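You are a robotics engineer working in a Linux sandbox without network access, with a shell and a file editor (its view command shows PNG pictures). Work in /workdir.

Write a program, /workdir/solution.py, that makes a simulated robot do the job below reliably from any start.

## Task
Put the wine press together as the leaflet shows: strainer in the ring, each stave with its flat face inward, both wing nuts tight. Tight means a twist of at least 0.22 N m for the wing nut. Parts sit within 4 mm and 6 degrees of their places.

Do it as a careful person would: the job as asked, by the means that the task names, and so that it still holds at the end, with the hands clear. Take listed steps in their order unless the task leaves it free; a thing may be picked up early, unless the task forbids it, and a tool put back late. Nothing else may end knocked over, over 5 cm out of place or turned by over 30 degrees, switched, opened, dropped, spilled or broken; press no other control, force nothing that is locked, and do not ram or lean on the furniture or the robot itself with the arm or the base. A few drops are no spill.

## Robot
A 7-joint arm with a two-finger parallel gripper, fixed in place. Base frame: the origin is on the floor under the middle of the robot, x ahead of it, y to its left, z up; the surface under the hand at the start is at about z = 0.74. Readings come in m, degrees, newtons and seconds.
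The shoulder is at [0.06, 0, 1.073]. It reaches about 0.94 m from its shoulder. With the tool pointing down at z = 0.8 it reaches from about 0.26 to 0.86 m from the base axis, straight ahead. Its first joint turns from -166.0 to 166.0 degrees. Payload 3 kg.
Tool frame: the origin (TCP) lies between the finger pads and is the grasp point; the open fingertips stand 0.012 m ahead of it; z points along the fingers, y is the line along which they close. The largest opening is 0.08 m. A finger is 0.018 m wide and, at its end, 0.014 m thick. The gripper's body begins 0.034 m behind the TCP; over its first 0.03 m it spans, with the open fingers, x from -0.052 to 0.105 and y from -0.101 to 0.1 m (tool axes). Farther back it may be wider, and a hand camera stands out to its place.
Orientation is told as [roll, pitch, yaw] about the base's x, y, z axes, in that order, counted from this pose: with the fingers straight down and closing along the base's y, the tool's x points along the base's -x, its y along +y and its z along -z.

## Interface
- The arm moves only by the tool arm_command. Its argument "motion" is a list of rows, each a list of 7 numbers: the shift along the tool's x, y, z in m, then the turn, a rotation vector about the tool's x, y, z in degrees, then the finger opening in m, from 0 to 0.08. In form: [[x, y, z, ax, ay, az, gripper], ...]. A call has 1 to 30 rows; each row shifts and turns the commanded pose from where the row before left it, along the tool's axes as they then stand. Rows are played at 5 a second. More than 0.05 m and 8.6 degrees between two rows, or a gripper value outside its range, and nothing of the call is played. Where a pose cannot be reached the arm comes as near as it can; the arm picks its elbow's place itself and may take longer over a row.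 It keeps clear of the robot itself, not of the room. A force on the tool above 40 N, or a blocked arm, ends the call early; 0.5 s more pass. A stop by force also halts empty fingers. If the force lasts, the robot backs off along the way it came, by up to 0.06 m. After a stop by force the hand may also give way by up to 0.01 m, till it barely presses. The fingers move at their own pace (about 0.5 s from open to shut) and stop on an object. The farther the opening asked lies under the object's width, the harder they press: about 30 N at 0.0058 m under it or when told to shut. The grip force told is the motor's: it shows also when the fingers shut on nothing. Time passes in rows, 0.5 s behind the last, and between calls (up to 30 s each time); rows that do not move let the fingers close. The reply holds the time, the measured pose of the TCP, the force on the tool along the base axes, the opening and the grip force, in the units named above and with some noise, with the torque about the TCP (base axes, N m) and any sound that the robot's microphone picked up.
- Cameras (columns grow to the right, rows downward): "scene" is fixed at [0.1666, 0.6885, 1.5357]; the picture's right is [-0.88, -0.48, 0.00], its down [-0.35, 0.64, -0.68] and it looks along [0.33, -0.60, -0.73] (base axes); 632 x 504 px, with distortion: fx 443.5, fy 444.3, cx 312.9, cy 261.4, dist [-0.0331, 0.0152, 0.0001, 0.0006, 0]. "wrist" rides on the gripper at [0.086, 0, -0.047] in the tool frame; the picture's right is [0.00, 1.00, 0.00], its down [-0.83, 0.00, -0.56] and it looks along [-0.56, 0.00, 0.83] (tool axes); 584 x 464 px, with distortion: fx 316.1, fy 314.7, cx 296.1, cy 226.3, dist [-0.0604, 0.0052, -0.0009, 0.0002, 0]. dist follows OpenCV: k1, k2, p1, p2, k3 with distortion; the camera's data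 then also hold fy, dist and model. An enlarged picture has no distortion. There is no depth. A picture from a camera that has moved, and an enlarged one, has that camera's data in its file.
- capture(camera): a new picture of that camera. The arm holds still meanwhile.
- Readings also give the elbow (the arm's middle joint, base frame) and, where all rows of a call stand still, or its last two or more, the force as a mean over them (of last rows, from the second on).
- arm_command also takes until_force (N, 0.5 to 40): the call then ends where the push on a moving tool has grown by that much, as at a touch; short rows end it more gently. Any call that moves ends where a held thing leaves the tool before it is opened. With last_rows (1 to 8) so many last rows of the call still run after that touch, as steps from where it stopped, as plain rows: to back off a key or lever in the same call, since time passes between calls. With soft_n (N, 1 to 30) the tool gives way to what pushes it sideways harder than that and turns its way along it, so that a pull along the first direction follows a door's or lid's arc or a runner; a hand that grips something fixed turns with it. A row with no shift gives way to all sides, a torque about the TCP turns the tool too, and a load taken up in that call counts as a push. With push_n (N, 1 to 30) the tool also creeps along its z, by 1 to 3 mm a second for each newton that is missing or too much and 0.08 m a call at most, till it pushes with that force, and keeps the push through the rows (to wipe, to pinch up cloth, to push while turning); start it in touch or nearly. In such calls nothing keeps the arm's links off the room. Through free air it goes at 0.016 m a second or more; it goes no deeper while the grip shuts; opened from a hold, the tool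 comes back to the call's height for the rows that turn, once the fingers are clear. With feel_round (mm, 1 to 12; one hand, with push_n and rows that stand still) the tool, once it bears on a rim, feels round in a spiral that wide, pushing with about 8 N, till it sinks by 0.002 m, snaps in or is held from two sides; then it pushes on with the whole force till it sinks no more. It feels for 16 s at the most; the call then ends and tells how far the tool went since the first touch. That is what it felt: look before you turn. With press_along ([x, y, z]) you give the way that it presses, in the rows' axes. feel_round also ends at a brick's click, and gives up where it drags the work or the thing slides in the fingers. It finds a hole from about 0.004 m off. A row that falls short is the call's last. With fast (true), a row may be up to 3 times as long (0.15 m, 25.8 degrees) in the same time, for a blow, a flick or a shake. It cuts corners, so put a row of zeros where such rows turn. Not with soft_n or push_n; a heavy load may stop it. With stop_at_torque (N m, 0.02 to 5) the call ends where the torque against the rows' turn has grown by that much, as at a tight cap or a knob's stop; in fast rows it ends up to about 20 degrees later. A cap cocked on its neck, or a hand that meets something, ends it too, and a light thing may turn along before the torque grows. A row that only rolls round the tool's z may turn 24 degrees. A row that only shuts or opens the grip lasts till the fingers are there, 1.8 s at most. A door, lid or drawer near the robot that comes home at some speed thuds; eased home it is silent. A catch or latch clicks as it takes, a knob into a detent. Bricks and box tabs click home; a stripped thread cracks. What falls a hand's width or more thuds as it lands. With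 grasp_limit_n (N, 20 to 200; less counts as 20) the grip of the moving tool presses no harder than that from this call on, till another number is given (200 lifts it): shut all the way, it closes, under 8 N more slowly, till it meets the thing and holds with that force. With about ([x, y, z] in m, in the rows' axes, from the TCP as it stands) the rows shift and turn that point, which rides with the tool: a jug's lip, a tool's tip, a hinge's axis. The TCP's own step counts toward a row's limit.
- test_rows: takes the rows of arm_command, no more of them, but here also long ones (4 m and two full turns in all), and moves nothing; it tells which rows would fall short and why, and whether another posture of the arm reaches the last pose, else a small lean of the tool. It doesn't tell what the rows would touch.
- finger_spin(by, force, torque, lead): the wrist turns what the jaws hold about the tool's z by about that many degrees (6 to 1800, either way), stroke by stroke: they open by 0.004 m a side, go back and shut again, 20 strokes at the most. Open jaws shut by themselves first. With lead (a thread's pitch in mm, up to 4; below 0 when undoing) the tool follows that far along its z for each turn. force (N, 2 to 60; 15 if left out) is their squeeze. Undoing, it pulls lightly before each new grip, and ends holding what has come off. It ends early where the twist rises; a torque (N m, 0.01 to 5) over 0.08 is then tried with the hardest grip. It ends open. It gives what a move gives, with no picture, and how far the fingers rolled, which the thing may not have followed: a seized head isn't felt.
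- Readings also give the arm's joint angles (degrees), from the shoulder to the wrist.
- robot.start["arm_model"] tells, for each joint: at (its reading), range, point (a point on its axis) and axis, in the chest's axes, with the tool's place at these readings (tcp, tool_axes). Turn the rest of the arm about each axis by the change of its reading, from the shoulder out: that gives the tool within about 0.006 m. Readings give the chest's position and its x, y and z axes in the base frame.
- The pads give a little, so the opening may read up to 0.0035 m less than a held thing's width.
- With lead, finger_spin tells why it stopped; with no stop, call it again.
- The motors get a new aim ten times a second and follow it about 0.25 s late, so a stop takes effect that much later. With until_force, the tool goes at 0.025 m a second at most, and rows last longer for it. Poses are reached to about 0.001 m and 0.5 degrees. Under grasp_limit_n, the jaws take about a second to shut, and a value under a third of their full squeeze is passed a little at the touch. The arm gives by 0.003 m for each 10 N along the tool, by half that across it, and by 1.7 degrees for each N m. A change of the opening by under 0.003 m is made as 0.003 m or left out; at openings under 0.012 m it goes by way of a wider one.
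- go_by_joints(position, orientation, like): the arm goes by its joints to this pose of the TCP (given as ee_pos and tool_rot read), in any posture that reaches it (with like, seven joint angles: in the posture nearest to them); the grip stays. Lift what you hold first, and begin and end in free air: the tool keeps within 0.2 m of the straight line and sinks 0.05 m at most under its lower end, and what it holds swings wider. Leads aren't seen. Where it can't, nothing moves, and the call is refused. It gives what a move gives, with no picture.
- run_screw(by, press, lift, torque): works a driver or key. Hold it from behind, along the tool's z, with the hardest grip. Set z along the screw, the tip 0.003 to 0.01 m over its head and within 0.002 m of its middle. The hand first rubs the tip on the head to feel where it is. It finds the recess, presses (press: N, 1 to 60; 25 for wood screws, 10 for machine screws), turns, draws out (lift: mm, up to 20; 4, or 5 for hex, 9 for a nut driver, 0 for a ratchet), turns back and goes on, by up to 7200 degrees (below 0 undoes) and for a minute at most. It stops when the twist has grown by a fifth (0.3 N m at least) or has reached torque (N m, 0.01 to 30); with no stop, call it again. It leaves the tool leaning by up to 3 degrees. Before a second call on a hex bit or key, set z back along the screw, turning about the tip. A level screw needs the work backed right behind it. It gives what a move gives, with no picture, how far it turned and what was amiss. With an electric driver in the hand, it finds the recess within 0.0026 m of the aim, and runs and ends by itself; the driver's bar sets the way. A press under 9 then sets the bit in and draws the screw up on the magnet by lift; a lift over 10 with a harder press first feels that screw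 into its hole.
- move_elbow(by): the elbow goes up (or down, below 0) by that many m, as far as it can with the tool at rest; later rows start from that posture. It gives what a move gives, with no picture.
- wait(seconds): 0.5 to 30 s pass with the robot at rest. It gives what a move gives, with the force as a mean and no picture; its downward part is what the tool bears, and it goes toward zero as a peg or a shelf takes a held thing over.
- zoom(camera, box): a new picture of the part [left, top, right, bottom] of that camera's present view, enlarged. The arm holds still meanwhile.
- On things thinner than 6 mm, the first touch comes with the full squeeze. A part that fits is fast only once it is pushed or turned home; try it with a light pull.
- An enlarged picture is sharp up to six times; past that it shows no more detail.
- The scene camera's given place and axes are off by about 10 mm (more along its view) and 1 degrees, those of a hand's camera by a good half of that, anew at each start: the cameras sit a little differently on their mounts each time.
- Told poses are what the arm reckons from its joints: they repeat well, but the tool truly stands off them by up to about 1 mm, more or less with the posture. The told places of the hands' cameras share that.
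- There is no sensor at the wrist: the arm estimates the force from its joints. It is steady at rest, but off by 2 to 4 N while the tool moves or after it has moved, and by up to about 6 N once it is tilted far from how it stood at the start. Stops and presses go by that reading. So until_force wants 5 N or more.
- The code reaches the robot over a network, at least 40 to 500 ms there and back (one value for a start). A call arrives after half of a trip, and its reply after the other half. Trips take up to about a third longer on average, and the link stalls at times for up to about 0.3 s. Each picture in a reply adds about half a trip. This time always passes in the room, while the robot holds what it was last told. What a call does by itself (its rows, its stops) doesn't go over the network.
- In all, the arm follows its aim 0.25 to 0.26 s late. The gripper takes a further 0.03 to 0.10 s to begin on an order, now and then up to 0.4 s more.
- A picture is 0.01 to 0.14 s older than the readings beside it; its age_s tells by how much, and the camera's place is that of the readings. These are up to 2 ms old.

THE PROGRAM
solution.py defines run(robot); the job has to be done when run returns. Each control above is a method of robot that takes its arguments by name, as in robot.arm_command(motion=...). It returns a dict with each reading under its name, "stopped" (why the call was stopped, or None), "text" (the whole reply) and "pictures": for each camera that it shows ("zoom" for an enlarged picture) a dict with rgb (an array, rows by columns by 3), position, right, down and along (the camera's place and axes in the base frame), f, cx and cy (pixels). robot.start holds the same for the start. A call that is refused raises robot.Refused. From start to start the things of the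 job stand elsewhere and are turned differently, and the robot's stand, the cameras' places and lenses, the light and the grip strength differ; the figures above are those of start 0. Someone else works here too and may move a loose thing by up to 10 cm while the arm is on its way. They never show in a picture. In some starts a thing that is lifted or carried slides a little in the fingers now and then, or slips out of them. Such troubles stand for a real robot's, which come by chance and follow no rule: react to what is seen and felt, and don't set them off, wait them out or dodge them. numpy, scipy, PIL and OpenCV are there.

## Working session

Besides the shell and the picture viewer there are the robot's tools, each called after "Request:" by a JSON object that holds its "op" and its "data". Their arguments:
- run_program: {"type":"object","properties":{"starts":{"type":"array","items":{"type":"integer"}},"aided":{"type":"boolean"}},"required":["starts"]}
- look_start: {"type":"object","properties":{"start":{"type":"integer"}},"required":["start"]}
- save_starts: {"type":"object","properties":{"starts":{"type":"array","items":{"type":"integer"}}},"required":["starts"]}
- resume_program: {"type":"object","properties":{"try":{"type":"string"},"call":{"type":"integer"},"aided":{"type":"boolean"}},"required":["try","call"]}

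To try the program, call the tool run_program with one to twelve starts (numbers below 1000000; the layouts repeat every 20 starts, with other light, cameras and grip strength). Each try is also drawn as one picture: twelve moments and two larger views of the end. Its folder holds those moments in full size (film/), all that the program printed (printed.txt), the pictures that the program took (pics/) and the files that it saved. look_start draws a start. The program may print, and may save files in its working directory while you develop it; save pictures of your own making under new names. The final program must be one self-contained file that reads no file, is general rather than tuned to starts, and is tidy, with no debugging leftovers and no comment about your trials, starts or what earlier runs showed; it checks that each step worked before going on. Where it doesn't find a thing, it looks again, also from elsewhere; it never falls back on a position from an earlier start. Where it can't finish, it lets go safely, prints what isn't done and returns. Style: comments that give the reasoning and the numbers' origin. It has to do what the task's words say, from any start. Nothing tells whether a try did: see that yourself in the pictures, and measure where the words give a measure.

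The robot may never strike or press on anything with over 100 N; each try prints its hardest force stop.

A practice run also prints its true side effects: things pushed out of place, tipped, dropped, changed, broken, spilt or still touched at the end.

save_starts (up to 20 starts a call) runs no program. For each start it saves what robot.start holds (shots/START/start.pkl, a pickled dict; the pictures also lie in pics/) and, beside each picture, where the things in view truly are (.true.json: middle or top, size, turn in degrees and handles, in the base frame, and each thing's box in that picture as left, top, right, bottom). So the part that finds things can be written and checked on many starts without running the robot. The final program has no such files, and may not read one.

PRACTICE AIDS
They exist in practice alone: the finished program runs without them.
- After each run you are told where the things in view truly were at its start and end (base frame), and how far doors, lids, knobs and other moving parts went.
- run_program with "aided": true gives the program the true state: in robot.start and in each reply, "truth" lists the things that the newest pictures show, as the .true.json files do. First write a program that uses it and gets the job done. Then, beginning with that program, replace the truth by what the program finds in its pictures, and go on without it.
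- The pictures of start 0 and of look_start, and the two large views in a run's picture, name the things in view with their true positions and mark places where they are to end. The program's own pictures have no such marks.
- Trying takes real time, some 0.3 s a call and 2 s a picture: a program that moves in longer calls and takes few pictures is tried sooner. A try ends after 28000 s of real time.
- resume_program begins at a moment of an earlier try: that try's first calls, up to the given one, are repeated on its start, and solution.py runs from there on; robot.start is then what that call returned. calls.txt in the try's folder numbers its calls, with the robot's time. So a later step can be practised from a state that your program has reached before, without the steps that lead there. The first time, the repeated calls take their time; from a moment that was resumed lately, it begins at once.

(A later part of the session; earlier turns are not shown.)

Request:
{"op": "run_program", "data": {"starts": [64,65,66,67,68,69,70,71,72,73,74,75]}}

```text
start 64: the program ran to its end; ended at 1385 s after 993 calls; force stops 0; side effects: none; picture: runs/044_start64/film.png
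truly, at the start (base frame, m): press pan middle [0.31, 0.283, 0.838], turned 12.0 degrees; stave ring middle [0.133, 0.442, 0.75], turned 139.0 degrees; round strainer middle [0.419, 0.097, 0.756], turned 44.0 degrees; oak stave middle [0.562, 0.234, 0.798], turned -169.0 degrees; oak stave middle [0.573, 0.179, 0.798], turned -169.0 degrees; oak stave middle [0.583, 0.124, 0.798], turned -169.0 degrees; oak stave middle [0.593, 0.069, 0.798], turned -169.0 degrees; oak stave middle [0.613, 0.244, 0.798], turned -169.0 degrees; oak stave middle [0.624, 0.189, 0.798], turned -169.0 degrees; oak stave middle [0.634, 0.134, 0.798], turned -169.0 degrees; oak stave middle [0.645, 0.079, 0.798], turned -169.0 degrees; oak stave middle [0.665, 0.254, 0.798], turned -169.0 degrees; oak stave middle [0.675, 0.198, 0.798], turned -169.0 degrees; oak stave middle [0.685, 0.143, 0.798], turned -169.0 degrees; oak stave middle [0.696, 0.088, 0.798], turned -169.0 degrees; basket hoop middle [-0.068, 0.577, 0.749], turned 69.0 degrees
truly, at the end (base frame, m): press pan middle [0.31, 0.283, 0.838], turned 12.0 degrees; stave ring middle [0.307, 0.294, 0.795], turned 165.0 degrees; round strainer middle [0.307, 0.295, 0.801], turned 59.0 degrees; oak stave middle [0.293, 0.237, 0.842], turned -105.0 degrees; oak stave middle [0.323, 0.237, 0.842], turned -75.0 degrees; oak stave middle [0.349, 0.253, 0.842], turned -45.0 degrees; oak stave middle [0.266, 0.335, 0.842], turned 135.0 degrees; oak stave middle [0.251, 0.309, 0.842], turned 165.0 degrees; oak stave middle [0.266, 0.252, 0.842], turned -135.0 degrees; oak stave middle [0.251, 0.278, 0.842], turned -165.0 degrees; oak stave middle [0.364, 0.309, 0.842], turned 15.0 degrees; oak stave middle [0.348, 0.336, 0.842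], turned 45.0 degrees; oak stave middle [0.292, 0.35, 0.842], turned 105.0 degrees; oak stave middle [0.322, 0.351, 0.842], turned 75.0 degrees; basket hoop middle [0.307, 0.294, 0.887], turned 24.0 degrees; press crossbar middle [0.307, 0.294, 0.943], turned 12.0 degrees
The wine press is assembled.

start 65: the program ran to its end; ended at 1734 s after 1175 calls; force stops 0; side effects: none; picture: runs/044_start65/film.png
truly, at the start (base frame, m): press pan middle [0.492, -0.046, 0.838], turned -6.0 degrees; stave ring middle [0.435, 0.163, 0.75], turned -92.0 degrees; round strainer middle [0.449, -0.321, 0.756], turned 180.0 degrees; oak stave middle [0.569, -0.223, 0.798], turned 176.0 degrees; oak stave middle [0.565, -0.279, 0.798], turned 176.0 degrees; oak stave middle [0.561, -0.335, 0.798], turned 176.0 degrees; oak stave middle [0.556, -0.391, 0.798], turned 176.0 degrees; oak stave middle [0.621, -0.227, 0.798], turned 176.0 degrees; oak stave middle [0.617, -0.283, 0.798], turned 176.0 degrees; oak stave middle [0.612, -0.339, 0.798], turned 176.0 degrees; oak stave middle [0.608, -0.395, 0.798], turned 176.0 degrees; oak stave middle [0.673, -0.232, 0.798], turned 176.0 degrees; oak stave middle [0.669, -0.287, 0.798], turned 176.0 degrees; oak stave middle [0.664, -0.343, 0.798], turned 176.0 degrees; oak stave middle [0.66, -0.399, 0.798], turned 176.0 degrees; basket hoop middle [0.436, 0.434, 0.749], turned 36.0 degrees
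truly, at the end (base frame, m): press pan middle [0.492, -0.046, 0.838], turned -6.0 degrees; stave ring middle [0.493, -0.035, 0.795], turned -95.0 degrees; round strainer middle [0.493, -0.034, 0.801], turned 174.0 degrees; oak stave middle [0.541, -0.069, 0.842], turned -35.0 degrees; oak stave middle [0.518, -0.088, 0.842], turned -64.0 degrees; oak stave middle [0.488, -0.094, 0.842], turned -95.0 degrees; oak stave middle [0.435, -0.031, 0.842], turned 175.0 degrees; oak stave middle [0.46, -0.083, 0.842], turned -125.0 degrees; oak stave middle [0.44, -0.06, 0.842], turned -155.0 degrees; oak stave middle [0.445, -0.002, 0.842], turned 145.0 degrees; oak stave middle [0.526, 0.013, 0.842], turned 55.0 degrees; oak stave middle [0.469, 0.017, 0.842], turned 115.0 degrees; oak stave middle [0.498, 0.023, 0.842], turned 85.0 degrees; oak stave middle [0.546, -0.01, 0.842], turned 26.0 degrees; oak stave middle [0.551, -0.04, 0.842], turned -5.0 degrees; basket hoop middle [0.494, -0.036, 0.887], turned -28.0 degrees
strainer: the strainer is no longer where it was
The wine press is assembled.

start 66: the program ran to its end; ended at 2488 s after 1336 calls; force stops 0; side effects: none; picture: runs/044_start66/film.png
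truly, at the start (base frame, m): press pan middle [0.451, 0.355, 0.838], turned -136.0 degrees; stave ring middle [0.235, 0.505, 0.75], turned 112.0 degrees; round strainer middle [0.848, 0.114, 0.756], turned -29.0 degrees; oak stave middle [0.642, 0.332, 0.798], turned -154.0 degrees; oak stave middle [0.667, 0.281, 0.798], turned -154.0 degrees; oak stave middle [0.691, 0.231, 0.798], turned -154.0 degrees; oak stave middle [0.716, 0.18, 0.798], turned -154.0 degrees; oak stave middle [0.689, 0.354, 0.798], turned -154.0 degrees; oak stave middle [0.714, 0.304, 0.798], turned -154.0 degrees; oak stave middle [0.738, 0.253, 0.798], turned -154.0 degrees; oak stave middle [0.762, 0.203, 0.798], turned -154.0 degrees; oak stave middle [0.736, 0.377, 0.798], turned -154.0 degrees; oak stave middle [0.76, 0.327, 0.798], turned -154.0 degrees; oak stave middle [0.785, 0.276, 0.798], turned -154.0 degrees; oak stave middle [0.809, 0.226, 0.798], turned -154.0 degrees; basket hoop middle [0.06, 0.615, 0.749], turned -24.0 degrees
truly, at the end (base frame, m): press pan middle [0.451, 0.355, 0.838], turned -136.0 degrees; stave ring middle [0.46, 0.347, 0.795], turned 43.0 degrees; round strainer middle [0.459, 0.346, 0.801], turned 109.0 degrees; oak stave middle [0.417, 0.306, 0.842], turned -137.0 degrees; oak stave middle [0.443, 0.291, 0.842], turned -107.0 degrees; oak stave middle [0.403, 0.333, 0.842], turned -167.0 degrees; oak stave middle [0.404, 0.364, 0.842], turned 163.0 degrees; oak stave middle [0.447, 0.403, 0.842], turned 103.0 degrees; oak stave middle [0.42, 0.39, 0.842], turned 133.0 degrees; oak stave middle [0.477, 0.403, 0.842], turned 73.0 degrees; oak stave middle [0.503, 0.386, 0.842], turned 43.0 degrees; oak stave middle [0.516, 0.329, 0.842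], turned -17.0 degrees; oak stave middle [0.517, 0.36, 0.842], turned 13.0 degrees; oak stave middle [0.5, 0.304, 0.842], turned -47.0 degrees; oak stave middle [0.473, 0.29, 0.842], turned -78.0 degrees; basket hoop middle [0.461, 0.347, 0.887], turned -71.0 degrees
stave 12: the stave met something on its way down
crossbar: the crossbar is no longer where it was
wing nut 2: the arm did not get to its aim (stopped in row 8: the held thing left the tool; the commanded pose is now the measured one)
wing nut 2: it found no way there; nothing moved
wing nut 2: it found no way there; nothing moved
wing nut 2: it found no way there; nothing moved
wing nut 2: it found no way there; nothing moved
wing nut 2: it found no way there; nothing moved
The wine press is assembled.

start 67: the program ran to its end; ended at 1498 s after 1057 calls; force stops 0; side effects: none; picture: runs/044_start67/film.png
truly, at the start (base frame, m): press pan middle [0.365, 0.415, 0.838], turned -55.0 degrees; stave ring middle [0.137, 0.5, 0.75], turned -43.0 degrees; round strainer middle [0.509, 0.088, 0.756], turned -38.0 degrees; oak stave middle [0.51, 0.308, 0.798], turned -134.0 degrees; oak stave middle [0.55, 0.269, 0.798], turned -134.0 degrees; oak stave middle [0.59, 0.23, 0.798], turned -134.0 degrees; oak stave middle [0.63, 0.191, 0.798], turned -134.0 degrees; oak stave middle [0.546, 0.345, 0.798], turned -134.0 degrees; oak stave middle [0.586, 0.306, 0.798], turned -134.0 degrees; oak stave middle [0.626, 0.267, 0.798], turned -134.0 degrees; oak stave middle [0.666, 0.228, 0.798], turned -134.0 degrees; oak stave middle [0.582, 0.383, 0.798], turned -134.0 degrees; oak stave middle [0.622, 0.343, 0.798], turned -134.0 degrees; oak stave middle [0.662, 0.304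, 0.798], turned -134.0 degrees; oak stave middle [0.702, 0.265, 0.798], turned -134.0 degrees; basket hoop middle [-0.071, 0.674, 0.749], turned -40.0 degrees
truly, at the end (base frame, m): press pan middle [0.365, 0.415, 0.838], turned -55.0 degrees; stave ring middle [0.375, 0.421, 0.795], turned -86.0 degrees; round strainer middle [0.375, 0.421, 0.801], turned 26.0 degrees; oak stave middle [0.379, 0.362, 0.842], turned -86.0 degrees; oak stave middle [0.349, 0.368, 0.842], turned -116.0 degrees; oak stave middle [0.327, 0.388, 0.842], turned -147.0 degrees; oak stave middle [0.323, 0.446, 0.842], turned 153.0 degrees; oak stave middle [0.317, 0.417, 0.842], turned -176.0 degrees; oak stave middle [0.343, 0.469, 0.842], turned 124.0 degrees; oak stave middle [0.371, 0.479, 0.842], turned 93.0 degrees; oak stave middle [0.424, 0.454, 0.842], turned 34.0 degrees; oak stave middle [0.401, 0.473, 0.842], turned 64.0 degrees; oak stave middle [0.434, 0.425, 0.842], turned 4.0 degrees; oak stave middle [0.408, 0.372, 0.842], turned -56.0 degrees; basket hoop middle [0.376, 0.421, 0.887], turned -96.0 degrees; press crossbar middle [0.375, 0.422, 0.943], turned 125.0 degrees
laying out a wing nut: the wing nut is no longer where it was
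The wine press is assembled.

start 68: the program ran to its end; ended at 1533 s after 1044 calls; force stops 0; side effects: none; picture: runs/044_start68/film.png
truly, at the start (base frame, m): press pan middle [0.374, 0.428, 0.838], turned 21.0 degrees; stave ring middle [0.144, 0.559, 0.75], turned 50.0 degrees; round strainer middle [0.473, 0.169, 0.756], turned 178.0 degrees; oak stave middle [0.539, 0.279, 0.798], turned -121.0 degrees; oak stave middle [0.587, 0.251, 0.798], turned -121.0 degrees; oak stave middle [0.635, 0.222, 0.798], turned -121.0 degrees; oak stave middle [0.684, 0.194, 0.798], turned -121.0 degrees; oak stave middle [0.566, 0.324, 0.798], turned -121.0 degrees; oak stave middle [0.614, 0.296, 0.798], turned -121.0 degrees; oak stave middle [0.662, 0.267, 0.798], turned -121.0 degrees; oak stave middle [0.71, 0.239, 0.798], turned -121.0 degrees; oak stave middle [0.592, 0.369, 0.798], turned -121.0 degrees; oak stave middle [0.64, 0.34, 0.798], turned -121.0 degrees; oak stave middle [0.688, 0.312, 0.798], turned -121.0 degrees; oak stave middle [0.737, 0.283, 0.798], turned -121.0 degrees; basket hoop middle [-0.038, 0.701, 0.749], turned -11.0 degrees
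truly, at the end (base frame, m): press pan middle [0.374, 0.428, 0.838], turned 21.0 degrees; stave ring middle [0.37, 0.439, 0.795], turned 21.0 degrees; round strainer middle [0.369, 0.439, 0.801], turned -162.0 degrees; oak stave middle [0.391, 0.384, 0.842], turned -69.0 degrees; oak stave middle [0.361, 0.381, 0.842], turned -99.0 degrees; oak stave middle [0.315, 0.418, 0.842], turned -159.0 degrees; oak stave middle [0.349, 0.494, 0.842], turned 111.0 degrees; oak stave middle [0.333, 0.393, 0.842], turned -129.0 degrees; oak stave middle [0.312, 0.448, 0.842], turned 170.0 degrees; oak stave middle [0.379, 0.497, 0.842], turned 81.0 degrees; oak stave middle [0.425, 0.46, 0.842], turned 21.0 degrees; oak stave middle [0.325, 0.476, 0.842], turned 141.0 degrees; oak stave middle [0.428, 0.43, 0.842], turned -9.0 degrees; oak stave middle [0.415, 0.402, 0.842], turned -39.0 degrees; basket hoop middle [0.37, 0.439, 0.887], turned -49.0 degrees; press crossbar middle [0.369, 0.44, 0.943], turned 21.0 degrees
The wine press is assembled.

start 69: the program ran to its end; ended at 1706 s after 1063 calls; force stops 0; side effects: none; picture: runs/044_start69/film.png
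truly, at the start (base frame, m): press pan middle [0.565, 0.096, 0.838], turned -93.0 degrees; stave ring middle [0.451, 0.336, 0.75], turned -114.0 degrees; round strainer middle [0.355, -0.248, 0.756], turned -134.0 degrees; oak stave middle [0.563, -0.14, 0.798], turned -143.0 degrees; oak stave middle [0.597, -0.185, 0.798], turned -143.0 degrees; oak stave middle [0.631, -0.23, 0.798], turned -143.0 degrees; oak stave middle [0.664, -0.274, 0.798], turned -143.0 degrees; oak stave middle [0.604, -0.109, 0.798], turned -143.0 degrees; oak stave middle [0.638, -0.154, 0.798], turned -143.0 degrees; oak stave middle [0.672, -0.198, 0.798], turned -143.0 degrees; oak stave middle [0.706, -0.243, 0.798], turned -143.0 degrees; oak stave middle [0.646, -0.078, 0.798], turned -143.0 degrees; oak stave middle [0.68, -0.122, 0.798], turned -143.0 degrees; oak stave middle [0.713, -0.167, 0.798], turned -143.0 degrees; oak stave middle [0.747, -0.211, 0.798], turned -143.0 degrees; basket hoop middle [0.418, 0.58, 0.749], turned 59.0 degrees
truly, at the end (base frame, m): press pan middle [0.565, 0.096, 0.838], turned -93.0 degrees; stave ring middle [0.575, 0.096, 0.795], turned -152.0 degrees; round strainer middle [0.576, 0.096, 0.801], turned -76.0 degrees; oak stave middle [0.603, 0.044, 0.842], turned -62.0 degrees; oak stave middle [0.544, 0.046, 0.842], turned -121.0 degrees; oak stave middle [0.526, 0.126, 0.842], turned 147.0 degrees; oak stave middle [0.606, 0.145, 0.842], turned 58.0 degrees; oak stave middle [0.573, 0.037, 0.842], turned -92.0 degrees; oak stave middle [0.517, 0.098, 0.842], turned 178.0 degrees; oak stave middle [0.577, 0.154, 0.842], turned 88.0 degrees; oak stave middle [0.634, 0.093, 0.842], turned -2.0 degrees; oak stave middle [0.524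, 0.068, 0.842], turned -152.0 degrees; oak stave middle [0.548, 0.147, 0.842], turned 118.0 degrees; oak stave middle [0.627, 0.123, 0.842], turned 28.0 degrees; oak stave middle [0.625, 0.064, 0.842], turned -32.0 degrees; basket hoop middle [0.575, 0.095, 0.887], turned 27.0 degrees
wing nut 1: the hand met something on its way down
The wine press is assembled.

start 70: the program ran to its end; ended at 1546 s after 1019 calls; force stops 0; side effects: none; picture: runs/044_start70/film.png
truly, at the start (base frame, m): press pan middle [0.352, -0.36, 0.838], turned -47.0 degrees; stave ring middle [0.456, -0.129, 0.75], turned -119.0 degrees; round strainer middle [0.182, -0.461, 0.756], turned 51.0 degrees; oak stave middle [0.233, -0.57, 0.798], turned 140.0 degrees; oak stave middle [0.198, -0.613, 0.798], turned 140.0 degrees; oak stave middle [0.162, -0.656, 0.798], turned 140.0 degrees; oak stave middle [0.126, -0.699, 0.798], turned 140.0 degrees; oak stave middle [0.273, -0.603, 0.798], turned 140.0 degrees; oak stave middle [0.237, -0.646, 0.798], turned 140.0 degrees; oak stave middle [0.202, -0.689, 0.798], turned 140.0 degrees; oak stave middle [0.166, -0.732, 0.798], turned 140.0 degrees; oak stave middle [0.313, -0.636, 0.798], turned 140.0 degrees; oak stave middle [0.277, -0.679, 0.798], turned 140.0 degrees; oak stave middle [0.242, -0.722, 0.798], turned 140.0 degrees; oak stave middle [0.206, -0.766, 0.798], turned 140.0 degrees; basket hoop middle [0.602, 0.033, 0.749], turned -109.0 degrees
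truly, at the end (base frame, m): press pan middle [0.352, -0.361, 0.838], turned -47.0 degrees; stave ring middle [0.36, -0.353, 0.795], turned -136.0 degrees; round strainer middle [0.36, -0.353, 0.801], turned 64.0 degrees; oak stave middle [0.401, -0.396, 0.842], turned -46.0 degrees; oak stave middle [0.374, -0.41, 0.842], turned -76.0 degrees; oak stave middle [0.318, -0.394, 0.842], turned -136.0 degrees; oak stave middle [0.319, -0.311, 0.842], turned 134.0 degrees; oak stave middle [0.344, -0.41, 0.842], turned -106.0 degrees; oak stave middle [0.303, -0.367, 0.842], turned -166.0 degrees; oak stave middle [0.346, -0.297, 0.842], turned 103.0 degrees; oak stave middle [0.402, -0.313, 0.842], turned 44.0 degrees; oak stave middle [0.304, -0.337, 0.842], turned 164.0 degrees; oak stave middle [0.376, -0.297, 0.842], turned 74.0 degrees; oak stave middle [0.417, -0.339, 0.842], turned 14.0 degrees; oak stave middle [0.416, -0.37, 0.842], turned -16.0 degrees; basket hoop middle [0.36, -0.353, 0.887], turned -156.0 degrees
The wine press is assembled.

start 71: the program ran to its end; ended at 1532 s after 1043 calls; force stops 0; side effects: none; picture: runs/044_start71/film.png
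truly, at the start (base frame, m): press pan middle [0.335, 0.39, 0.838], turned 132.0 degrees; stave ring middle [0.085, 0.487, 0.75], turned -53.0 degrees; round strainer middle [0.472, 0.5, 0.756], turned -40.0 degrees; oak stave middle [0.523, 0.258, 0.798], turned -119.0 degrees; oak stave middle [0.572, 0.231, 0.798], turned -119.0 degrees; oak stave middle [0.621, 0.204, 0.798], turned -119.0 degrees; oak stave middle [0.67, 0.177, 0.798], turned -119.0 degrees; oak stave middle [0.548, 0.303, 0.798], turned -119.0 degrees; oak stave middle [0.597, 0.276, 0.798], turned -119.0 degrees; oak stave middle [0.646, 0.249, 0.798], turned -119.0 degrees; oak stave middle [0.695, 0.222, 0.798], turned -119.0 degrees; oak stave middle [0.573, 0.349, 0.798], turned -119.0 degrees; oak stave middle [0.622, 0.322, 0.798], turned -119.0 degrees; oak stave middle [0.671, 0.295, 0.798], turned -119.0 degrees; oak stave middle [0.72, 0.268, 0.798], turned -119.0 degrees; basket hoop middle [-0.059, 0.661, 0.749], turned -144.0 degrees
truly, at the end (base frame, m): press pan middle [0.335, 0.39, 0.838], turned 132.0 degrees; stave ring middle [0.327, 0.382, 0.795], turned -78.0 degrees; round strainer middle [0.327, 0.382, 0.801], turned -27.0 degrees; oak stave middle [0.366, 0.338, 0.842], turned -48.0 degrees; oak stave middle [0.34, 0.324, 0.842], turned -78.0 degrees; oak stave middle [0.283, 0.342, 0.842], turned -138.0 degrees; oak stave middle [0.288, 0.425, 0.842], turned 132.0 degrees; oak stave middle [0.309, 0.326, 0.842], turned -108.0 degrees; oak stave middle [0.27, 0.369, 0.842], turned -168.0 degrees; oak stave middle [0.314, 0.438, 0.842], turned 102.0 degrees; oak stave middle [0.37, 0.421, 0.842], turned 42.0 degrees; oak stave middle [0.272, 0.399, 0.842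], turned 162.0 degrees; oak stave middle [0.345, 0.437, 0.842], turned 73.0 degrees; oak stave middle [0.384, 0.394, 0.842], turned 12.0 degrees; oak stave middle [0.383, 0.364, 0.842], turned -18.0 degrees; basket hoop middle [0.326, 0.382, 0.887], turned 169.0 degrees
The wine press is assembled.

start 72: the program ran to its end; ended at 1540 s after 1057 calls; force stops 0; side effects: none; picture: runs/044_start72/film.png
truly, at the start (base frame, m): press pan middle [0.51, -0.054, 0.838], turned 0.0 degrees; stave ring middle [0.39, 0.172, 0.75], turned -78.0 degrees; round strainer middle [0.414, -0.261, 0.756], turned 86.0 degrees; oak stave middle [0.572, -0.258, 0.798], turned -161.0 degrees; oak stave middle [0.59, -0.311, 0.798], turned -161.0 degrees; oak stave middle [0.607, -0.364, 0.798], turned -161.0 degrees; oak stave middle [0.625, -0.417, 0.798], turned -161.0 degrees; oak stave middle [0.621, -0.241, 0.798], turned -161.0 degrees; oak stave middle [0.639, -0.294, 0.798], turned -161.0 degrees; oak stave middle [0.657, -0.348, 0.798], turned -161.0 degrees; oak stave middle [0.674, -0.401, 0.798], turned -161.0 degrees; oak stave middle [0.67, -0.225, 0.798], turned -161.0 degrees; oak stave middle [0.688, -0.278, 0.798], turned -161.0 degrees; oak stave middle [0.706, -0.331, 0.798], turned -161.0 degrees; oak stave middle [0.724, -0.384, 0.798], turned -161.0 degrees; basket hoop middle [0.447, 0.426, 0.749], turned 150.0 degrees
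truly, at the end (base frame, m): press pan middle [0.51, -0.054, 0.838], turned 0.0 degrees; stave ring middle [0.511, -0.043, 0.795], turned -119.0 degrees; round strainer middle [0.51, -0.043, 0.801], turned 115.0 degrees; oak stave middle [0.541, -0.093, 0.842], turned -58.0 degrees; oak stave middle [0.483, -0.094, 0.842], turned -119.0 degrees; oak stave middle [0.46, -0.014, 0.842], turned 151.0 degrees; oak stave middle [0.539, 0.009, 0.842], turned 60.0 degrees; oak stave middle [0.512, -0.101, 0.842], turned -89.0 degrees; oak stave middle [0.461, -0.073, 0.842], turned -149.0 degrees; oak stave middle [0.51, 0.016, 0.842], turned 91.0 degrees; oak stave middle [0.57, -0.042, 0.842], turned 1.0 degrees; oak stave middle [0.453, -0.044, 0.842], turned -179.0 degrees; oak stave middle [0.481, 0.008, 0.842], turned 121.0 degrees; oak stave middle [0.561, -0.013, 0.842], turned 31.0 degrees; oak stave middle [0.562, -0.071, 0.842], turned -29.0 degrees; basket hoop middle [0.511, -0.043, 0.887], turned 91.0 degrees
laying out a wing nut: the wing nut is no longer where it was
The wine press is assembled.

start 73: the program ran to its end; ended at 1375 s after 999 calls; force stops 0; side effects: none; picture: runs/044_start73/film.png
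truly, at the start (base frame, m): press pan middle [0.304, 0.428, 0.838], turned -47.0 degrees; stave ring middle [0.047, 0.54, 0.75], turned -34.0 degrees; round strainer middle [0.389, 0.218, 0.756], turned -50.0 degrees; oak stave middle [0.468, 0.288, 0.798], turned -131.0 degrees; oak stave middle [0.511, 0.251, 0.798], turned -131.0 degrees; oak stave middle [0.553, 0.215, 0.798], turned -131.0 degrees; oak stave middle [0.596, 0.178, 0.798], turned -131.0 degrees; oak stave middle [0.502, 0.327, 0.798], turned -131.0 degrees; oak stave middle [0.545, 0.291, 0.798], turned -131.0 degrees; oak stave middle [0.587, 0.254, 0.798], turned -131.0 degrees; oak stave middle [0.63, 0.218, 0.798], turned -131.0 degrees; oak stave middle [0.536, 0.367, 0.798], turned -131.0 degrees; oak stave middle [0.579, 0.33, 0.798], turned -131.0 degrees; oak stave middle [0.621, 0.294, 0.798], turned -131.0 degrees; oak stave middle [0.663, 0.257, 0.798], turned -131.0 degrees; basket hoop middle [-0.119, 0.686, 0.749], turned -162.0 degrees
truly, at the end (base frame, m): press pan middle [0.304, 0.428, 0.838], turned -48.0 degrees; stave ring middle [0.313, 0.435, 0.795], turned -77.0 degrees; round strainer middle [0.313, 0.435, 0.801], turned -38.0 degrees; oak stave middle [0.326, 0.378, 0.842], turned -78.0 degrees; oak stave middle [0.296, 0.379, 0.842], turned -107.0 degrees; oak stave middle [0.27, 0.395, 0.842], turned -137.0 degrees; oak stave middle [0.257, 0.452, 0.842], turned 163.0 degrees; oak stave middle [0.256, 0.422, 0.842], turned -167.0 degrees; oak stave middle [0.274, 0.478, 0.842], turned 133.0 degrees; oak stave middle [0.3, 0.492, 0.842], turned 103.0 degrees; oak stave middle [0.356, 0.475, 0.842], turned 43.0 degrees; oak stave middle [0.331, 0.491, 0.842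], turned 73.0 degrees; oak stave middle [0.37, 0.448, 0.842], turned 13.0 degrees; oak stave middle [0.369, 0.418, 0.842], turned -17.0 degrees; oak stave middle [0.353, 0.392, 0.842], turned -47.0 degrees; basket hoop middle [0.313, 0.435, 0.887], turned 151.0 degrees
The wine press is assembled.

start 74: the program ran to its end; ended at 1531 s after 1084 calls; force stops 0; side effects: none; picture: runs/044_start74/film.png
truly, at the start (base frame, m): press pan middle [0.437, 0.409, 0.838], turned -57.0 degrees; stave ring middle [0.155, 0.496, 0.75], turned -56.0 degrees; round strainer middle [0.599, 0.143, 0.756], turned 165.0 degrees; oak stave middle [0.626, 0.318, 0.798], turned -140.0 degrees; oak stave middle [0.663, 0.275, 0.798], turned -140.0 degrees; oak stave middle [0.699, 0.232, 0.798], turned -140.0 degrees; oak stave middle [0.735, 0.19, 0.798], turned -140.0 degrees; oak stave middle [0.666, 0.352, 0.798], turned -140.0 degrees; oak stave middle [0.702, 0.309, 0.798], turned -140.0 degrees; oak stave middle [0.738, 0.266, 0.798], turned -140.0 degrees; oak stave middle [0.775, 0.223, 0.798], turned -140.0 degrees; oak stave middle [0.706, 0.385, 0.798], turned -140.0 degrees; oak stave middle [0.742, 0.342, 0.798], turned -140.0 degrees; oak stave middle [0.778, 0.3, 0.798], turned -140.0 degrees; oak stave middle [0.814, 0.257, 0.798], turned -140.0 degrees; basket hoop middle [0.015, 0.635, 0.749], turned 95.0 degrees
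truly, at the end (base frame, m): press pan middle [0.437, 0.409, 0.838], turned -57.0 degrees; stave ring middle [0.448, 0.416, 0.795], turned -86.0 degrees; round strainer middle [0.448, 0.416, 0.801], turned -163.0 degrees; oak stave middle [0.48, 0.367, 0.842], turned -56.0 degrees; oak stave middle [0.451, 0.357, 0.842], turned -87.0 degrees; oak stave middle [0.422, 0.363, 0.842], turned -116.0 degrees; oak stave middle [0.39, 0.412, 0.842], turned -176.0 degrees; oak stave middle [0.399, 0.383, 0.842], turned -147.0 degrees; oak stave middle [0.395, 0.442, 0.842], turned 153.0 degrees; oak stave middle [0.415, 0.465, 0.842], turned 124.0 degrees; oak stave middle [0.444, 0.474, 0.842], turned 94.0 degrees; oak stave middle [0.473, 0.468, 0.842], turned 64.0 degrees; oak stave middle [0.496, 0.448, 0.842], turned 34.0 degrees; oak stave middle [0.506, 0.419, 0.842], turned 4.0 degrees; basket hoop middle [0.448, 0.416, 0.887], turned 69.0 degrees; press crossbar middle [0.448, 0.416, 0.943], turned -57.0 degrees
The wine press is assembled.

start 75: the program ran to its end; ended at 2080 s after 1147 calls; force stops 0; side effects: none; picture: runs/044_start75/film.png
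truly, at the start (base frame, m): press pan middle [0.592, 0.445, 0.838], turned 46.0 degrees; stave ring middle [0.421, 0.298, 0.75], turned 39.0 degrees; round strainer middle [0.533, 0.175, 0.756], turned -175.0 degrees; oak stave middle [0.612, 0.257, 0.798], turned -135.0 degrees; oak stave middle [0.652, 0.218, 0.798], turned -135.0 degrees; oak stave middle [0.691, 0.178, 0.798], turned -135.0 degrees; oak stave middle [0.731, 0.138, 0.798], turned -135.0 degrees; oak stave middle [0.649, 0.294, 0.798], turned -135.0 degrees; oak stave middle [0.689, 0.254, 0.798], turned -135.0 degrees; oak stave middle [0.728, 0.215, 0.798], turned -135.0 degrees; oak stave middle [0.768, 0.175, 0.798], turned -135.0 degrees; oak stave middle [0.686, 0.331, 0.798], turned -135.0 degrees; oak stave middle [0.725, 0.291, 0.798], turned -135.0 degrees; oak stave middle [0.765, 0.251, 0.798], turned -135.0 degrees; oak stave middle [0.804, 0.212, 0.798], turned -135.0 degrees; basket hoop middle [0.086, 0.627, 0.749], turned -25.0 degrees
truly, at the end (base frame, m): press pan middle [0.57, 0.444, 0.838], turned 44.0 degrees; stave ring middle [0.562, 0.453, 0.795], turned 44.0 degrees; round strainer middle [0.562, 0.453, 0.801], turned -162.0 degrees; oak stave middle [0.618, 0.437, 0.842], turned -16.0 degrees; oak stave middle [0.602, 0.411, 0.842], turned -46.0 degrees; oak stave middle [0.576, 0.396, 0.842], turned -76.0 degrees; oak stave middle [0.505, 0.439, 0.842], turned -167.0 degrees; oak stave middle [0.546, 0.397, 0.842], turned -106.0 degrees; oak stave middle [0.52, 0.413, 0.842], turned -136.0 degrees; oak stave middle [0.506, 0.47, 0.842], turned 164.0 degrees; oak stave middle [0.579, 0.509, 0.842], turned 74.0 degrees; oak stave middle [0.521, 0.495, 0.842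], turned 133.0 degrees; oak stave middle [0.548, 0.51, 0.842], turned 104.0 degrees; oak stave middle [0.604, 0.493, 0.842], turned 44.0 degrees; oak stave middle [0.619, 0.467, 0.842], turned 14.0 degrees; basket hoop middle [0.562, 0.453, 0.887], turned -71.0 degrees
laying out a wing nut: the wing nut is no longer where it was
The wine press is assembled.
```

```bash
cd /workdir && mkdir -p bak/final044 && cp solution.py bak/final044/ && ls runs/044_start64 runs/044_start64/film | head -40; ls runs/044_start64/pics | tail -5; cat mont.py; for k in 64 66 69; do tail -3 runs/044_start$k/calls.txt | cut -c1-300; done
```

```text
runs/044_start64:
calls.txt
film
film.png
pics
printed.txt
solution.py

runs/044_start64/film:
00_0s.png
01_55s.png
02_93s.png
03_163s.png
04_230s.png
05_323s.png
06_497s.png
07_689s.png
08_895s.png
09_1056s.png
10_1238s.png
11_1385s.png
985_zoom.png
986_zoom.json
986_zoom.png
987_zoom.json
987_zoom.png
import sys,cv2,numpy as np
def mont(files,out,cols=2,size=None,label=False):
    ims=[cv2.imread(f) if isinstance(f,str) else f for f in files]
    if size is None: size=(ims[0].shape[1],ims[0].shape[0])
    ims=[cv2.resize(i,size,interpolation=cv2.INTER_AREA if i.shape[1]>size[0] else cv2.INTER_CUBIC) for i in ims]
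    if label:
        for i,f in zip(ims,files):
            if isinstance(f,str): cv2.putText(i,f.split('/')[-1][:-4],(3,14),0,.5,(0,255,255),1)
    while len(ims)%cols: ims.append(ims[0]*0)
    cv2.imwrite(out,np.vstack([np.hstack(ims[i:i+cols]) for i in range(0,len(ims),cols)]),[1,92])
if __name__=='__main__':
    out=sys.argv[1]; cols=int(sys.argv[2]); w=int(sys.argv[3]); fs=sys.argv[4:]
    h,w0=cv2.imread(fs[0]).shape[:2]
    mont(fs,out,cols,(w,int(h*w/w0)) if w else None,True)
991 1381.4 s arm_command
992 1382.7 s arm_command
993 1384.5 s arm_command
1329 2483.2 s arm_command
1330 2484.8 s arm_command
1331 2487.7 s arm_command
1061 1702.4 s arm_command
1062 1703.8 s arm_command
1063 1706.2 s arm_command
```

```bash
cd /workdir && cat src/g_nuts.py src/h_job.py
```

```text
# ------------------------------------------------------------------------ wing nuts

THREAD_PITCH = 0.00125   # an 8 mm thread
TIGHT = 0.4              # N m; 0.22 is asked, and the arm's estimate may be off by 0.1
WEDGE_FORCE = 20         # N, the softest grip there is; behind the wings it makes 0.5 to 0.6 N m


def crank_pose(hub, angle, yaw, side, wrist):
    """The pose in which one finger of the open hand bears on the wing that points along angle.

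    hub is the point of the stud's axis at the fingertip's height.  The hand keeps its yaw, and the
    wrist stays where it is, a level offset from the axis, so that only the finger circles."""
    half = np.array([0.00875, 0.00675, 0])   # of the fingertip's section
    along, ahead = heading(angle - yaw), heading(angle - yaw - 90)
    # The fingertip's leading corner pushes 17 mm from the axis.  It changes over to the next
    # corner a little before the wing is parallel to the side between them.
    corner = half * np.tanh(3 * heading(angle - yaw - 100))
    middle = (0.017 - corner @ along) * along - (WING_HALF + half @ np.abs(ahead)) * ahead
    tip = hub + apply(turn(z=yaw), middle)
    back = hub + wrist + UP * (WRIST + FINGERTIP) - tip
    lean = np.degrees(np.cross(UP, back / norm(back)))
    return shift(*tip) @ turn(*lean) @ hand_down([0, 0, 0], yaw) @ shift(0, -side * (0.04 + half[1]), -FINGERTIP)


class NutFitter(NutFinder):
    """The crossbar's handle leaves the hand a third of a turn at most.  So a nut is started on its
    stud in the fingers, run down with one fingertip, and tightened in the fingers again."""

    def fitted(self, part, pose, spread, *pictures, frame=None):
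        """However a lying or held nut has rocked about its axis, it is noted as level.  The fingers have
        to take it and leave it level, or the lower one would meet the table."""
        trial, held = functools.partial(super().fitted, part, frame=frame), part is self.held
        if part not in self.nuts or part.askew or not held and lean_of(pose) < 45:
            return trial(pose, spread, *pictures)
        rocks = (0, NUT_ROCK, -NUT_ROCK) if held or lean_of(pose) < 105 else (0,)
        share, found = max((trial(pose @ turn(z=rock), spread, *pictures) for rock in rocks), key=by_merit)
        rock = yaw_of(inv(pose) @ found) if held else np.degrees(np.arctan(found[2, 0] / found[2, 1]))
        return share, found @ turn(z=-rock)

    def find(self, part):
        super().find(part)
        if part in self.nuts and lean_of(part.pose) < 15:
            part.carrier = next((stud for stud in self.studs if norm(at(stud.pose) - at(part.pose)) < 0.015), None)

    def sight_press(self):
        """Turning a nut can shift the whole press.  Its crossbar shows best, and has under 1 mm of play."""
        share, pose = self.fitted(self.crossbar, self.crossbar.pose, np.multiply(NEAR, [2, 2, 0.5, 1, 1, 1]),
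                                  self.picture_of(self.crossbar))
        if share > SURE:
            self.put(self.pan, pose @ inv(self.crossbar.pose) @ self.pan.pose)
        return share > SURE

    def sight(self, part):
        """A stud has too few edges to be found alone, and the nut in the hand may hide it."""
        if part not in self.studs:
            return super().sight(part)
        if not self.sight_press():
            return False
        self.measure(part, [0.001, 0.001, 0, 0, 0, 0])
        return True

    def bring(self, seat):
        way = super().bring(seat)
        if seat.carrier in self.studs and apply(self.grasp, WING_MIDDLE * UP)[2] > FINGERTIP + 0.001:
            raise Stuck("the wing nut has slid to the very ends of the pads")
        return way

    def lay_out(self, nut):
        """Move a nut to a free spot before the crossbar goes on, whose handle would keep the forearm
        from reaching behind the press.  If the nut cannot be got at yet, that is left for later."""
        if self.held is None:
            self.find(nut)
        try:
            self.set_down(nut)
        except Stuck:
            if self.held:
                raise

    def start_nut(self, nut, stud):
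        seat = Seat(stud, turns(shift(z=-0.003), 15), 0.003, twist=50)
        nut.attempts += 1
        self.install(nut, seat, lambda height: height < 0.0025 and self.thread_takes(seat.twist))
        self.let_go(0.012)
        nut.carrier = stud

    def thread_takes(self, twist):
        """Turn the held nut with a light push; True if it then withstands a light pull."""
        pushed, axis = shift(z=-0.0008) @ self.arm.aim, at(self.arm.pose @ self.grasp)
        turned = [swung(pushed, axis, -angle) for angle in np.linspace(0, twist, 11)[1:]]
        if not self.arm.play(turned):
            raise Trouble("the wing nut would not turn")
        self.arm.rest()
        height = self.arm.pose[2, 3]
        self.arm.play(line(self.arm.aim, shift(z=0.005) @ self.arm.aim, 0.001), until_force=5)
        self.arm.rest()
        if self.arm.pose[2, 3] - height > 0.0025:
            self.arm.go(raised(self.arm.aim, height + 0.008))
            self.arm.go(raised(pushed, height + 0.008))
            return False
        self.arm.go(raised(self.arm.aim, height))
        return True

    def see_nut(self, nut, stud, yaw):
        """Measure a nut on its stud, with the wings near yaw; returns the gap under it."""
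        self.arm.opening = 0.08
        for side, pitch in ((None, 15), (70, 5), (-70, 5)):
            self.look_at(at(stud.pose), side and side + bearing(at(stud.pose) - SHOULDER), pitch)
            if not self.sight_press():
                self.find(self.pan)
                continue
            top = self.crossbar.pose[2, 3] + BAR_TOP
            nut.pose = level([*at(stud.pose)[:2], nut.pose[2, 3]], yaw)
            picture = self.picture_of(nut, 0.015)
            guesses = [shift(z=lift) @ nut.pose @ turn(z=more)
                       for more in (0, -30, 30, 60, -60, 90) for lift in (0, (top - nut.pose[2, 3]) / 2)]
            share, pose = max((self.fitted(nut, guess, [0.001] * 3 + [0, 0, 12], picture) for guess in guesses),
                              key=by_merit)
            if share > 0.6:   # with one wing right and the other wrong, a fit reaches 0.55
                nut.pose, stud.pose = pose, shift(*(at(pose) - at(stud.pose))[:2]) @ stud.pose
                return pose[2, 3] - top
        nut.carrier, nut.lost = None, True
        raise Trouble("the wing nut is not on its stud")

    def crank(self, nut, angle):
        """Push a wing round by an angle; False if it met resistance before that."""
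        def pose(turned, setting):
            hub = at(nut.pose) + UP * (0.0155 - THREAD_PITCH * max(turned, 0) / 360)
            return crank_pose(hub, yaw_of(nut.pose) - turned, *setting)

        outward = bearing(nut.centre() - self.pan.centre())
        # The last turn is the lowest, where the handle is most in the way.  The finger may have to
        # leave anywhere on it.
        options = [(100 * norm(wrist), 0.08, [[pose(angle - back, setting)] for back in range(360, 0, -45)], setting)
                   for yaw in range(0, 360, 15) for side in (1, -1)
                   for wrist in [apply(turn(z=outward), [out, across, 0]) for out in (0.03, 0.06, 0, -0.04, -0.08)
                                 for across in (0, 0.06, -0.06, 0.12, -0.12)]
                   for setting in [(outward + yaw, side, wrist)]]
        _, self.arm.opening, _, setting = self.choose(options, nut, nut.carrier, self.pan)
        start = pose(-35, setting)   # well behind the wing
        self.travel(shift(z=0.02) @ start)
        if self.arm.feel(start):
            raise Trouble("the finger did not get in behind the wing")
        turned = np.arange(-20, angle + 20, 20)
        poses = [pose(t, setting) for t in turned]
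        done = self.arm.play(poses, until_force=9)
        self.arm.go(raised(self.arm.aim, self.arm.aim[2, 3] + 0.02))
        reached = turned[np.argmin([norm((at(p) - at(self.arm.pose))[:2]) for p in poses])]
        return done, yaw_of(nut.pose) - reached

    def tighten(self, nut):
        """Shut the fingers aslant behind the wings, which drives them on by up to 20 degrees; returns
        the torque that took.  The arm is at rest meanwhile, when its reading is at its best."""
        options = []
        for half, lean, way, behind, lift in itertools.product((0, 180), range(0, 48, 8), range(0, 360, 30), (32, 39),
                                                               (0, 0.004, 0.008)):
            # From 32 degrees behind, the fingers' edges meet the wings just inside their tips.  A
            # leaning finger is broader.  The other choices are for where the handle is in the way.
            hand = turn(*lean * heading(way)) @ hand_down([0, 0, 0], yaw_of(nut.pose) + half - 90 + behind + 0.4 * lean)
            tool = shift(*at(nut.pose) + (0.016 + lift) * UP) @ hand @ shift(z=-0.004)
            approach = raised(tool @ shift(z=-0.03), tool[2, 3] + 0.03)
            uneven = 100 * hand[2, 1] ** 2   # where one finger stands higher, it may pass over its wing
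            options.append((0.2 * lean + uneven + 2 * (behind - 32) + 2000 * lift, 0.054, [[approach, tool, approach]]))
        _, opening, ((approach, tool, _),) = self.choose(options, nut)
        self.arm.opening = opening
        self.travel(approach)
        if self.descend(tool):
            self.arm.play(line(self.arm.aim, approach, 0.01))
            raise Trouble("the fingers did not get round the wing nut")
        torques = []
        for width, limit in ((opening, 200), (0.0, WEDGE_FORCE), (opening, 200)):
            self.arm.grip(width, limit)
            self.arm.rest()
            torques.append(self.arm.reply["ft_torque"][2])
        self.arm.play(line(self.arm.aim, approach, 0.015))   # the wings may have pushed the hand aside
        return torques[1] - (torques[0] + torques[2]) / 2

    def fit_nut(self, stud):
        nut = self.held or min((nut for nut in self.nuts if nut.carrier in (None, stud)),
                               key=lambda nut: (nut.carrier is None, not nut.lost, nut.attempts))
        if self.held is None and nut.carrier is None:
            self.find(nut)
        if nut.carrier is None:
            self.start_nut(nut, stud)
        elif nut.carrier is not stud:
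            raise Trouble("the wing nut is on the other stud")
        yaw, loose = yaw_of(nut.pose), True
        for _ in range(16):
            gap = self.see_nut(nut, stud, yaw)
            # The gap is seen to a millimetre or so; for the rest, what the finger has felt counts.
            if loose or gap > 0.003:
                loose, yaw = self.crank(nut, 360 * np.clip(gap / THREAD_PITCH + 1, 2, 4))
            else:
                torque = self.tighten(nut)
                if torque > TIGHT:
                    return
                loose, yaw = torque < 0.08, yaw_of(nut.pose) - 15
        raise Trouble("the wing nut does not get tight")


# -------------------------------------------------------------------------- the job

# The task allows 4 mm and 6 degrees; a margin is kept for the error of measuring.
GAP_ALLOWED, ANGLE_ALLOWED = 0.003, 5.5
FARTHEST_STUD = 0.71   # from the shoulder; up to there the hand can lean every way to pass the handle


class Job(NutFitter):

    def __init__(self, arm):
        super().__init__(arm)
        ring, pan = self.ring, self.pan
        self.seats = {
            ring: Seat(pan, turns(shift(z=PAN_FLOOR), 30), PAN_RIM - PAN_FLOOR, (0.0, 0.005)),
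            self.strainer: Seat(ring, turns(STANDING, 30), RING_HEIGHT),
            self.hoop: Seat(ring, turns(shift(z=SLOT_FLOOR + HOOP_STEP), 30), STAVE_LENGTH - HOOP_STEP, (0.01, 0.0115)),
            self.crossbar: Seat(pan, turns(shift(z=POST_SHOULDER - BAR_BOTTOM), 180), STUD_TOP - POST_SHOULDER,
                                vantage=(0.05, 0.04, -0.04))}
        self.slots = [Seat(ring, [slot], RING_HEIGHT - SLOT_FLOOR, (0.0, 0.004, 0.008, 0.0115)) for slot in SLOTS]

    def get_bearings(self):
        if not self.calibrated:
            self.survey()
            self.calibrate()
        self.survey()   # once more, now that the camera can be trusted
        self.find(self.ring)
        self.find(self.pan)
        for stud, x in zip(self.studs, (POST_X, -POST_X)):
            stud.pose, stud.carrier = self.pan.pose @ shift(x, 0, STUD_TOP), self.pan
        self.find(self.crossbar)
        self.count_staves()

    def draw_nearer(self):
        """Draw the empty pan in by its rim if a stud is too far out for its nut to be turned.  That is done
        once, by less than the 5 cm that would count as out of place, and not over any other part."""
        pan = self.pan
        excess = max(norm((at(stud.pose) - SHOULDER)[:2]) for stud in self.studs) - FARTHEST_STUD
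        shadow = pan.cloud() * [1, 1, 0] + UP * (self.table + 0.003)
        ways = [(min(excess, most), heading(bearing(SHOULDER - at(pan.pose)) + side))
                for most in (0.04, 0.025) for side in (0, 15, -15, 30, -30)]
        ways = [(by, way) for by, way in ways if self.room(shadow + by * way, *self.family(pan)) > 0.006]
        if excess < 0.01 or pan.attempts or not ways:
            return
        by, way = ways[0]
        tips = [hand_down(at(pan.pose) + (PAN_FLOOR + 0.004) * UP + 0.05 * way, yaw, pitch) @ shift(z=-FINGERTIP)
                for yaw in range(0, 360, 15) for pitch in (0, 10, -10, 20, -20)]
        # The fingertips meet the rim 25 mm on, where the hand still has to be clear of the posts.
        _, self.arm.opening, ((start,), _) = self.choose((0, 0.0, [[tip], [shift(*0.025 * way + 0.015 * UP) @ tip]])
                                                         for tip in tips)
        self.travel(self.aloft(start))
        self.arm.rest()
        if not self.review() or self.descend(start) or not self.arm.feel(shift(*0.03 * way) @ start):
            raise Trouble("the pan is no longer where it was")
        pan.attempts, touch = 1, self.arm.aim
        self.arm.play(line(touch, shift(*(by + 0.004) * way) @ touch, 0.004))   # the arm gives by 4 mm or more
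        self.put(pan, shift(*(at(self.arm.pose) - at(touch)) * [1, 1, 0]) @ pan.pose)
        self.arm.go(shift(*-0.015 * way) @ self.arm.aim)
        self.find(pan)

    def inspect(self, part, seat):
        """Measure a part that was let go in its seat."""
        seated = min(map(seat.placed, seat.poses), key=lambda pose: norm(as_step(inv(pose) @ part.pose)[3:]))
        self.arm.go(raised(self.arm.aim, self.arm.aim[2, 3] + 0.02))
        self.arm.rest()
        picture = self.picture_of(part, 0.012)
        share, pose = max((self.fitted(part, pose, [0.001, 0.001, 0.002, 1.5, 1.5, 1.5], picture)
                           for pose in (seated, shift(z=0.006) @ seated)), key=by_merit)
        # A stave shows 0.7 or more in its slot, but its neighbours' edges alone can lend it 0.55.
        if share < (0.65 if part.shapes is STAVE else SURE):
            part.lost = True
            raise Trouble(f"the {part.name} is not to be seen in its place")
        part.pose = pose

    def mount(self, part, seat):
        def is_seated():
            gap, angle = seat.miss(part)
            return norm(gap) < GAP_ALLOWED and angle < ANGLE_ALLOWED

        part.attempts += 1
        if part.pose is None or part.lost:
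            self.find(part)
        if self.held or not is_seated():
            self.install(part, seat)
            self.let_go()
            self.inspect(part, seat)
        for _ in range(4):
            (_, _, height), _ = seat.miss(part)
            if not is_seated() and 0.001 < height < seat.entry:
                # It hangs on its way down, and is pressed where it stands highest.
                points = part.cloud()
                top = apply(part.pose, STAVE_LENGTH * UP) if part.shapes is STAVE else points[points[:, 2].argmax()]
                self.press(top, height + 0.004, 10)
                self.inspect(part, seat)
        if not is_seated():
            raise Trouble(f"the {part.name} does not sit in its place")
        part.carrier = seat.carrier

    def mount_stave(self, seat):
        """A fallen stave goes first, since it is in the way; if it cannot be got at, it waits until the rack
        is emptier.  Of those in the rack the far ones go first, while the near ones need not be reached over."""
        def rank(stave):
            return stave.attempts // 2, stave.carrier is not None, -norm(stave.centre() - SHOULDER)

        for stave in sorted((stave for stave in self.staves if stave.carrier is not self.ring), key=rank):
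            with contextlib.suppress(Stuck):
                if self.held in (None, stave):
                    return self.mount(stave, seat)
        raise Stuck("no stave can be brought to the slot")

    def steps(self):
        def mounting(part):
            return part.name, functools.partial(self.mount, part, self.seats[part])

        return [("finding the parts", self.get_bearings), ("drawing the pan into reach", self.draw_nearer),
                mounting(self.ring), mounting(self.strainer),
                *[(f"stave {i + 1}", functools.partial(self.mount_stave, slot)) for i, slot in enumerate(self.slots)],
                mounting(self.hoop),
                *[("laying out a wing nut", functools.partial(self.lay_out, nut)) for nut in self.nuts],
                mounting(self.crossbar),
                *[(f"wing nut {i + 1}", functools.partial(self.fit_nut, stud)) for i, stud in enumerate(self.studs)]]

    def persist(self, name, action, tries=10):
        """Do a step, and again from what is then seen if it goes wrong; False if it never works."""
        for self.setbacks in range(tries):
            try:
                if self.setbacks:
                    self.recover()
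                if self.held and self.setbacks % 2 == 0:   # a fresh grip may do better
                    self.set_down(self.held)
                action()
                return True
            except (Trouble, self.arm.robot.Refused, ValueError) as trouble:   # the last from an empty picture
                print(f"{name}: {trouble}")
        return False

    def withdraw(self):
        """Set down what is still held, and take the hand up and back, clear of everything."""
        self.recover()
        if self.held:
            self.set_down(self.held)
        self.travel(drawn_in(raised(self.arm.aim, self.ceiling() + 0.15), 0.4))

    def release(self):
        """The last resort: lower the held part until something bears it, and open the fingers."""
        self.descend(raised(self.arm.aim, self.table + self.hang(self.arm.aim) - 0.002))
        self.let_go()


def run(robot):
    job = Job(Arm(robot))
    undone = list(itertools.dropwhile(lambda step: job.persist(*step), job.steps()))
    if not job.persist("clearing the hand", job.withdraw, 2) and job.held:
        job.persist("letting go", job.release, 2)
    print("Not done: " + ", ".join(name for name, _ in undone) if undone else "The wine press is assembled.")
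```

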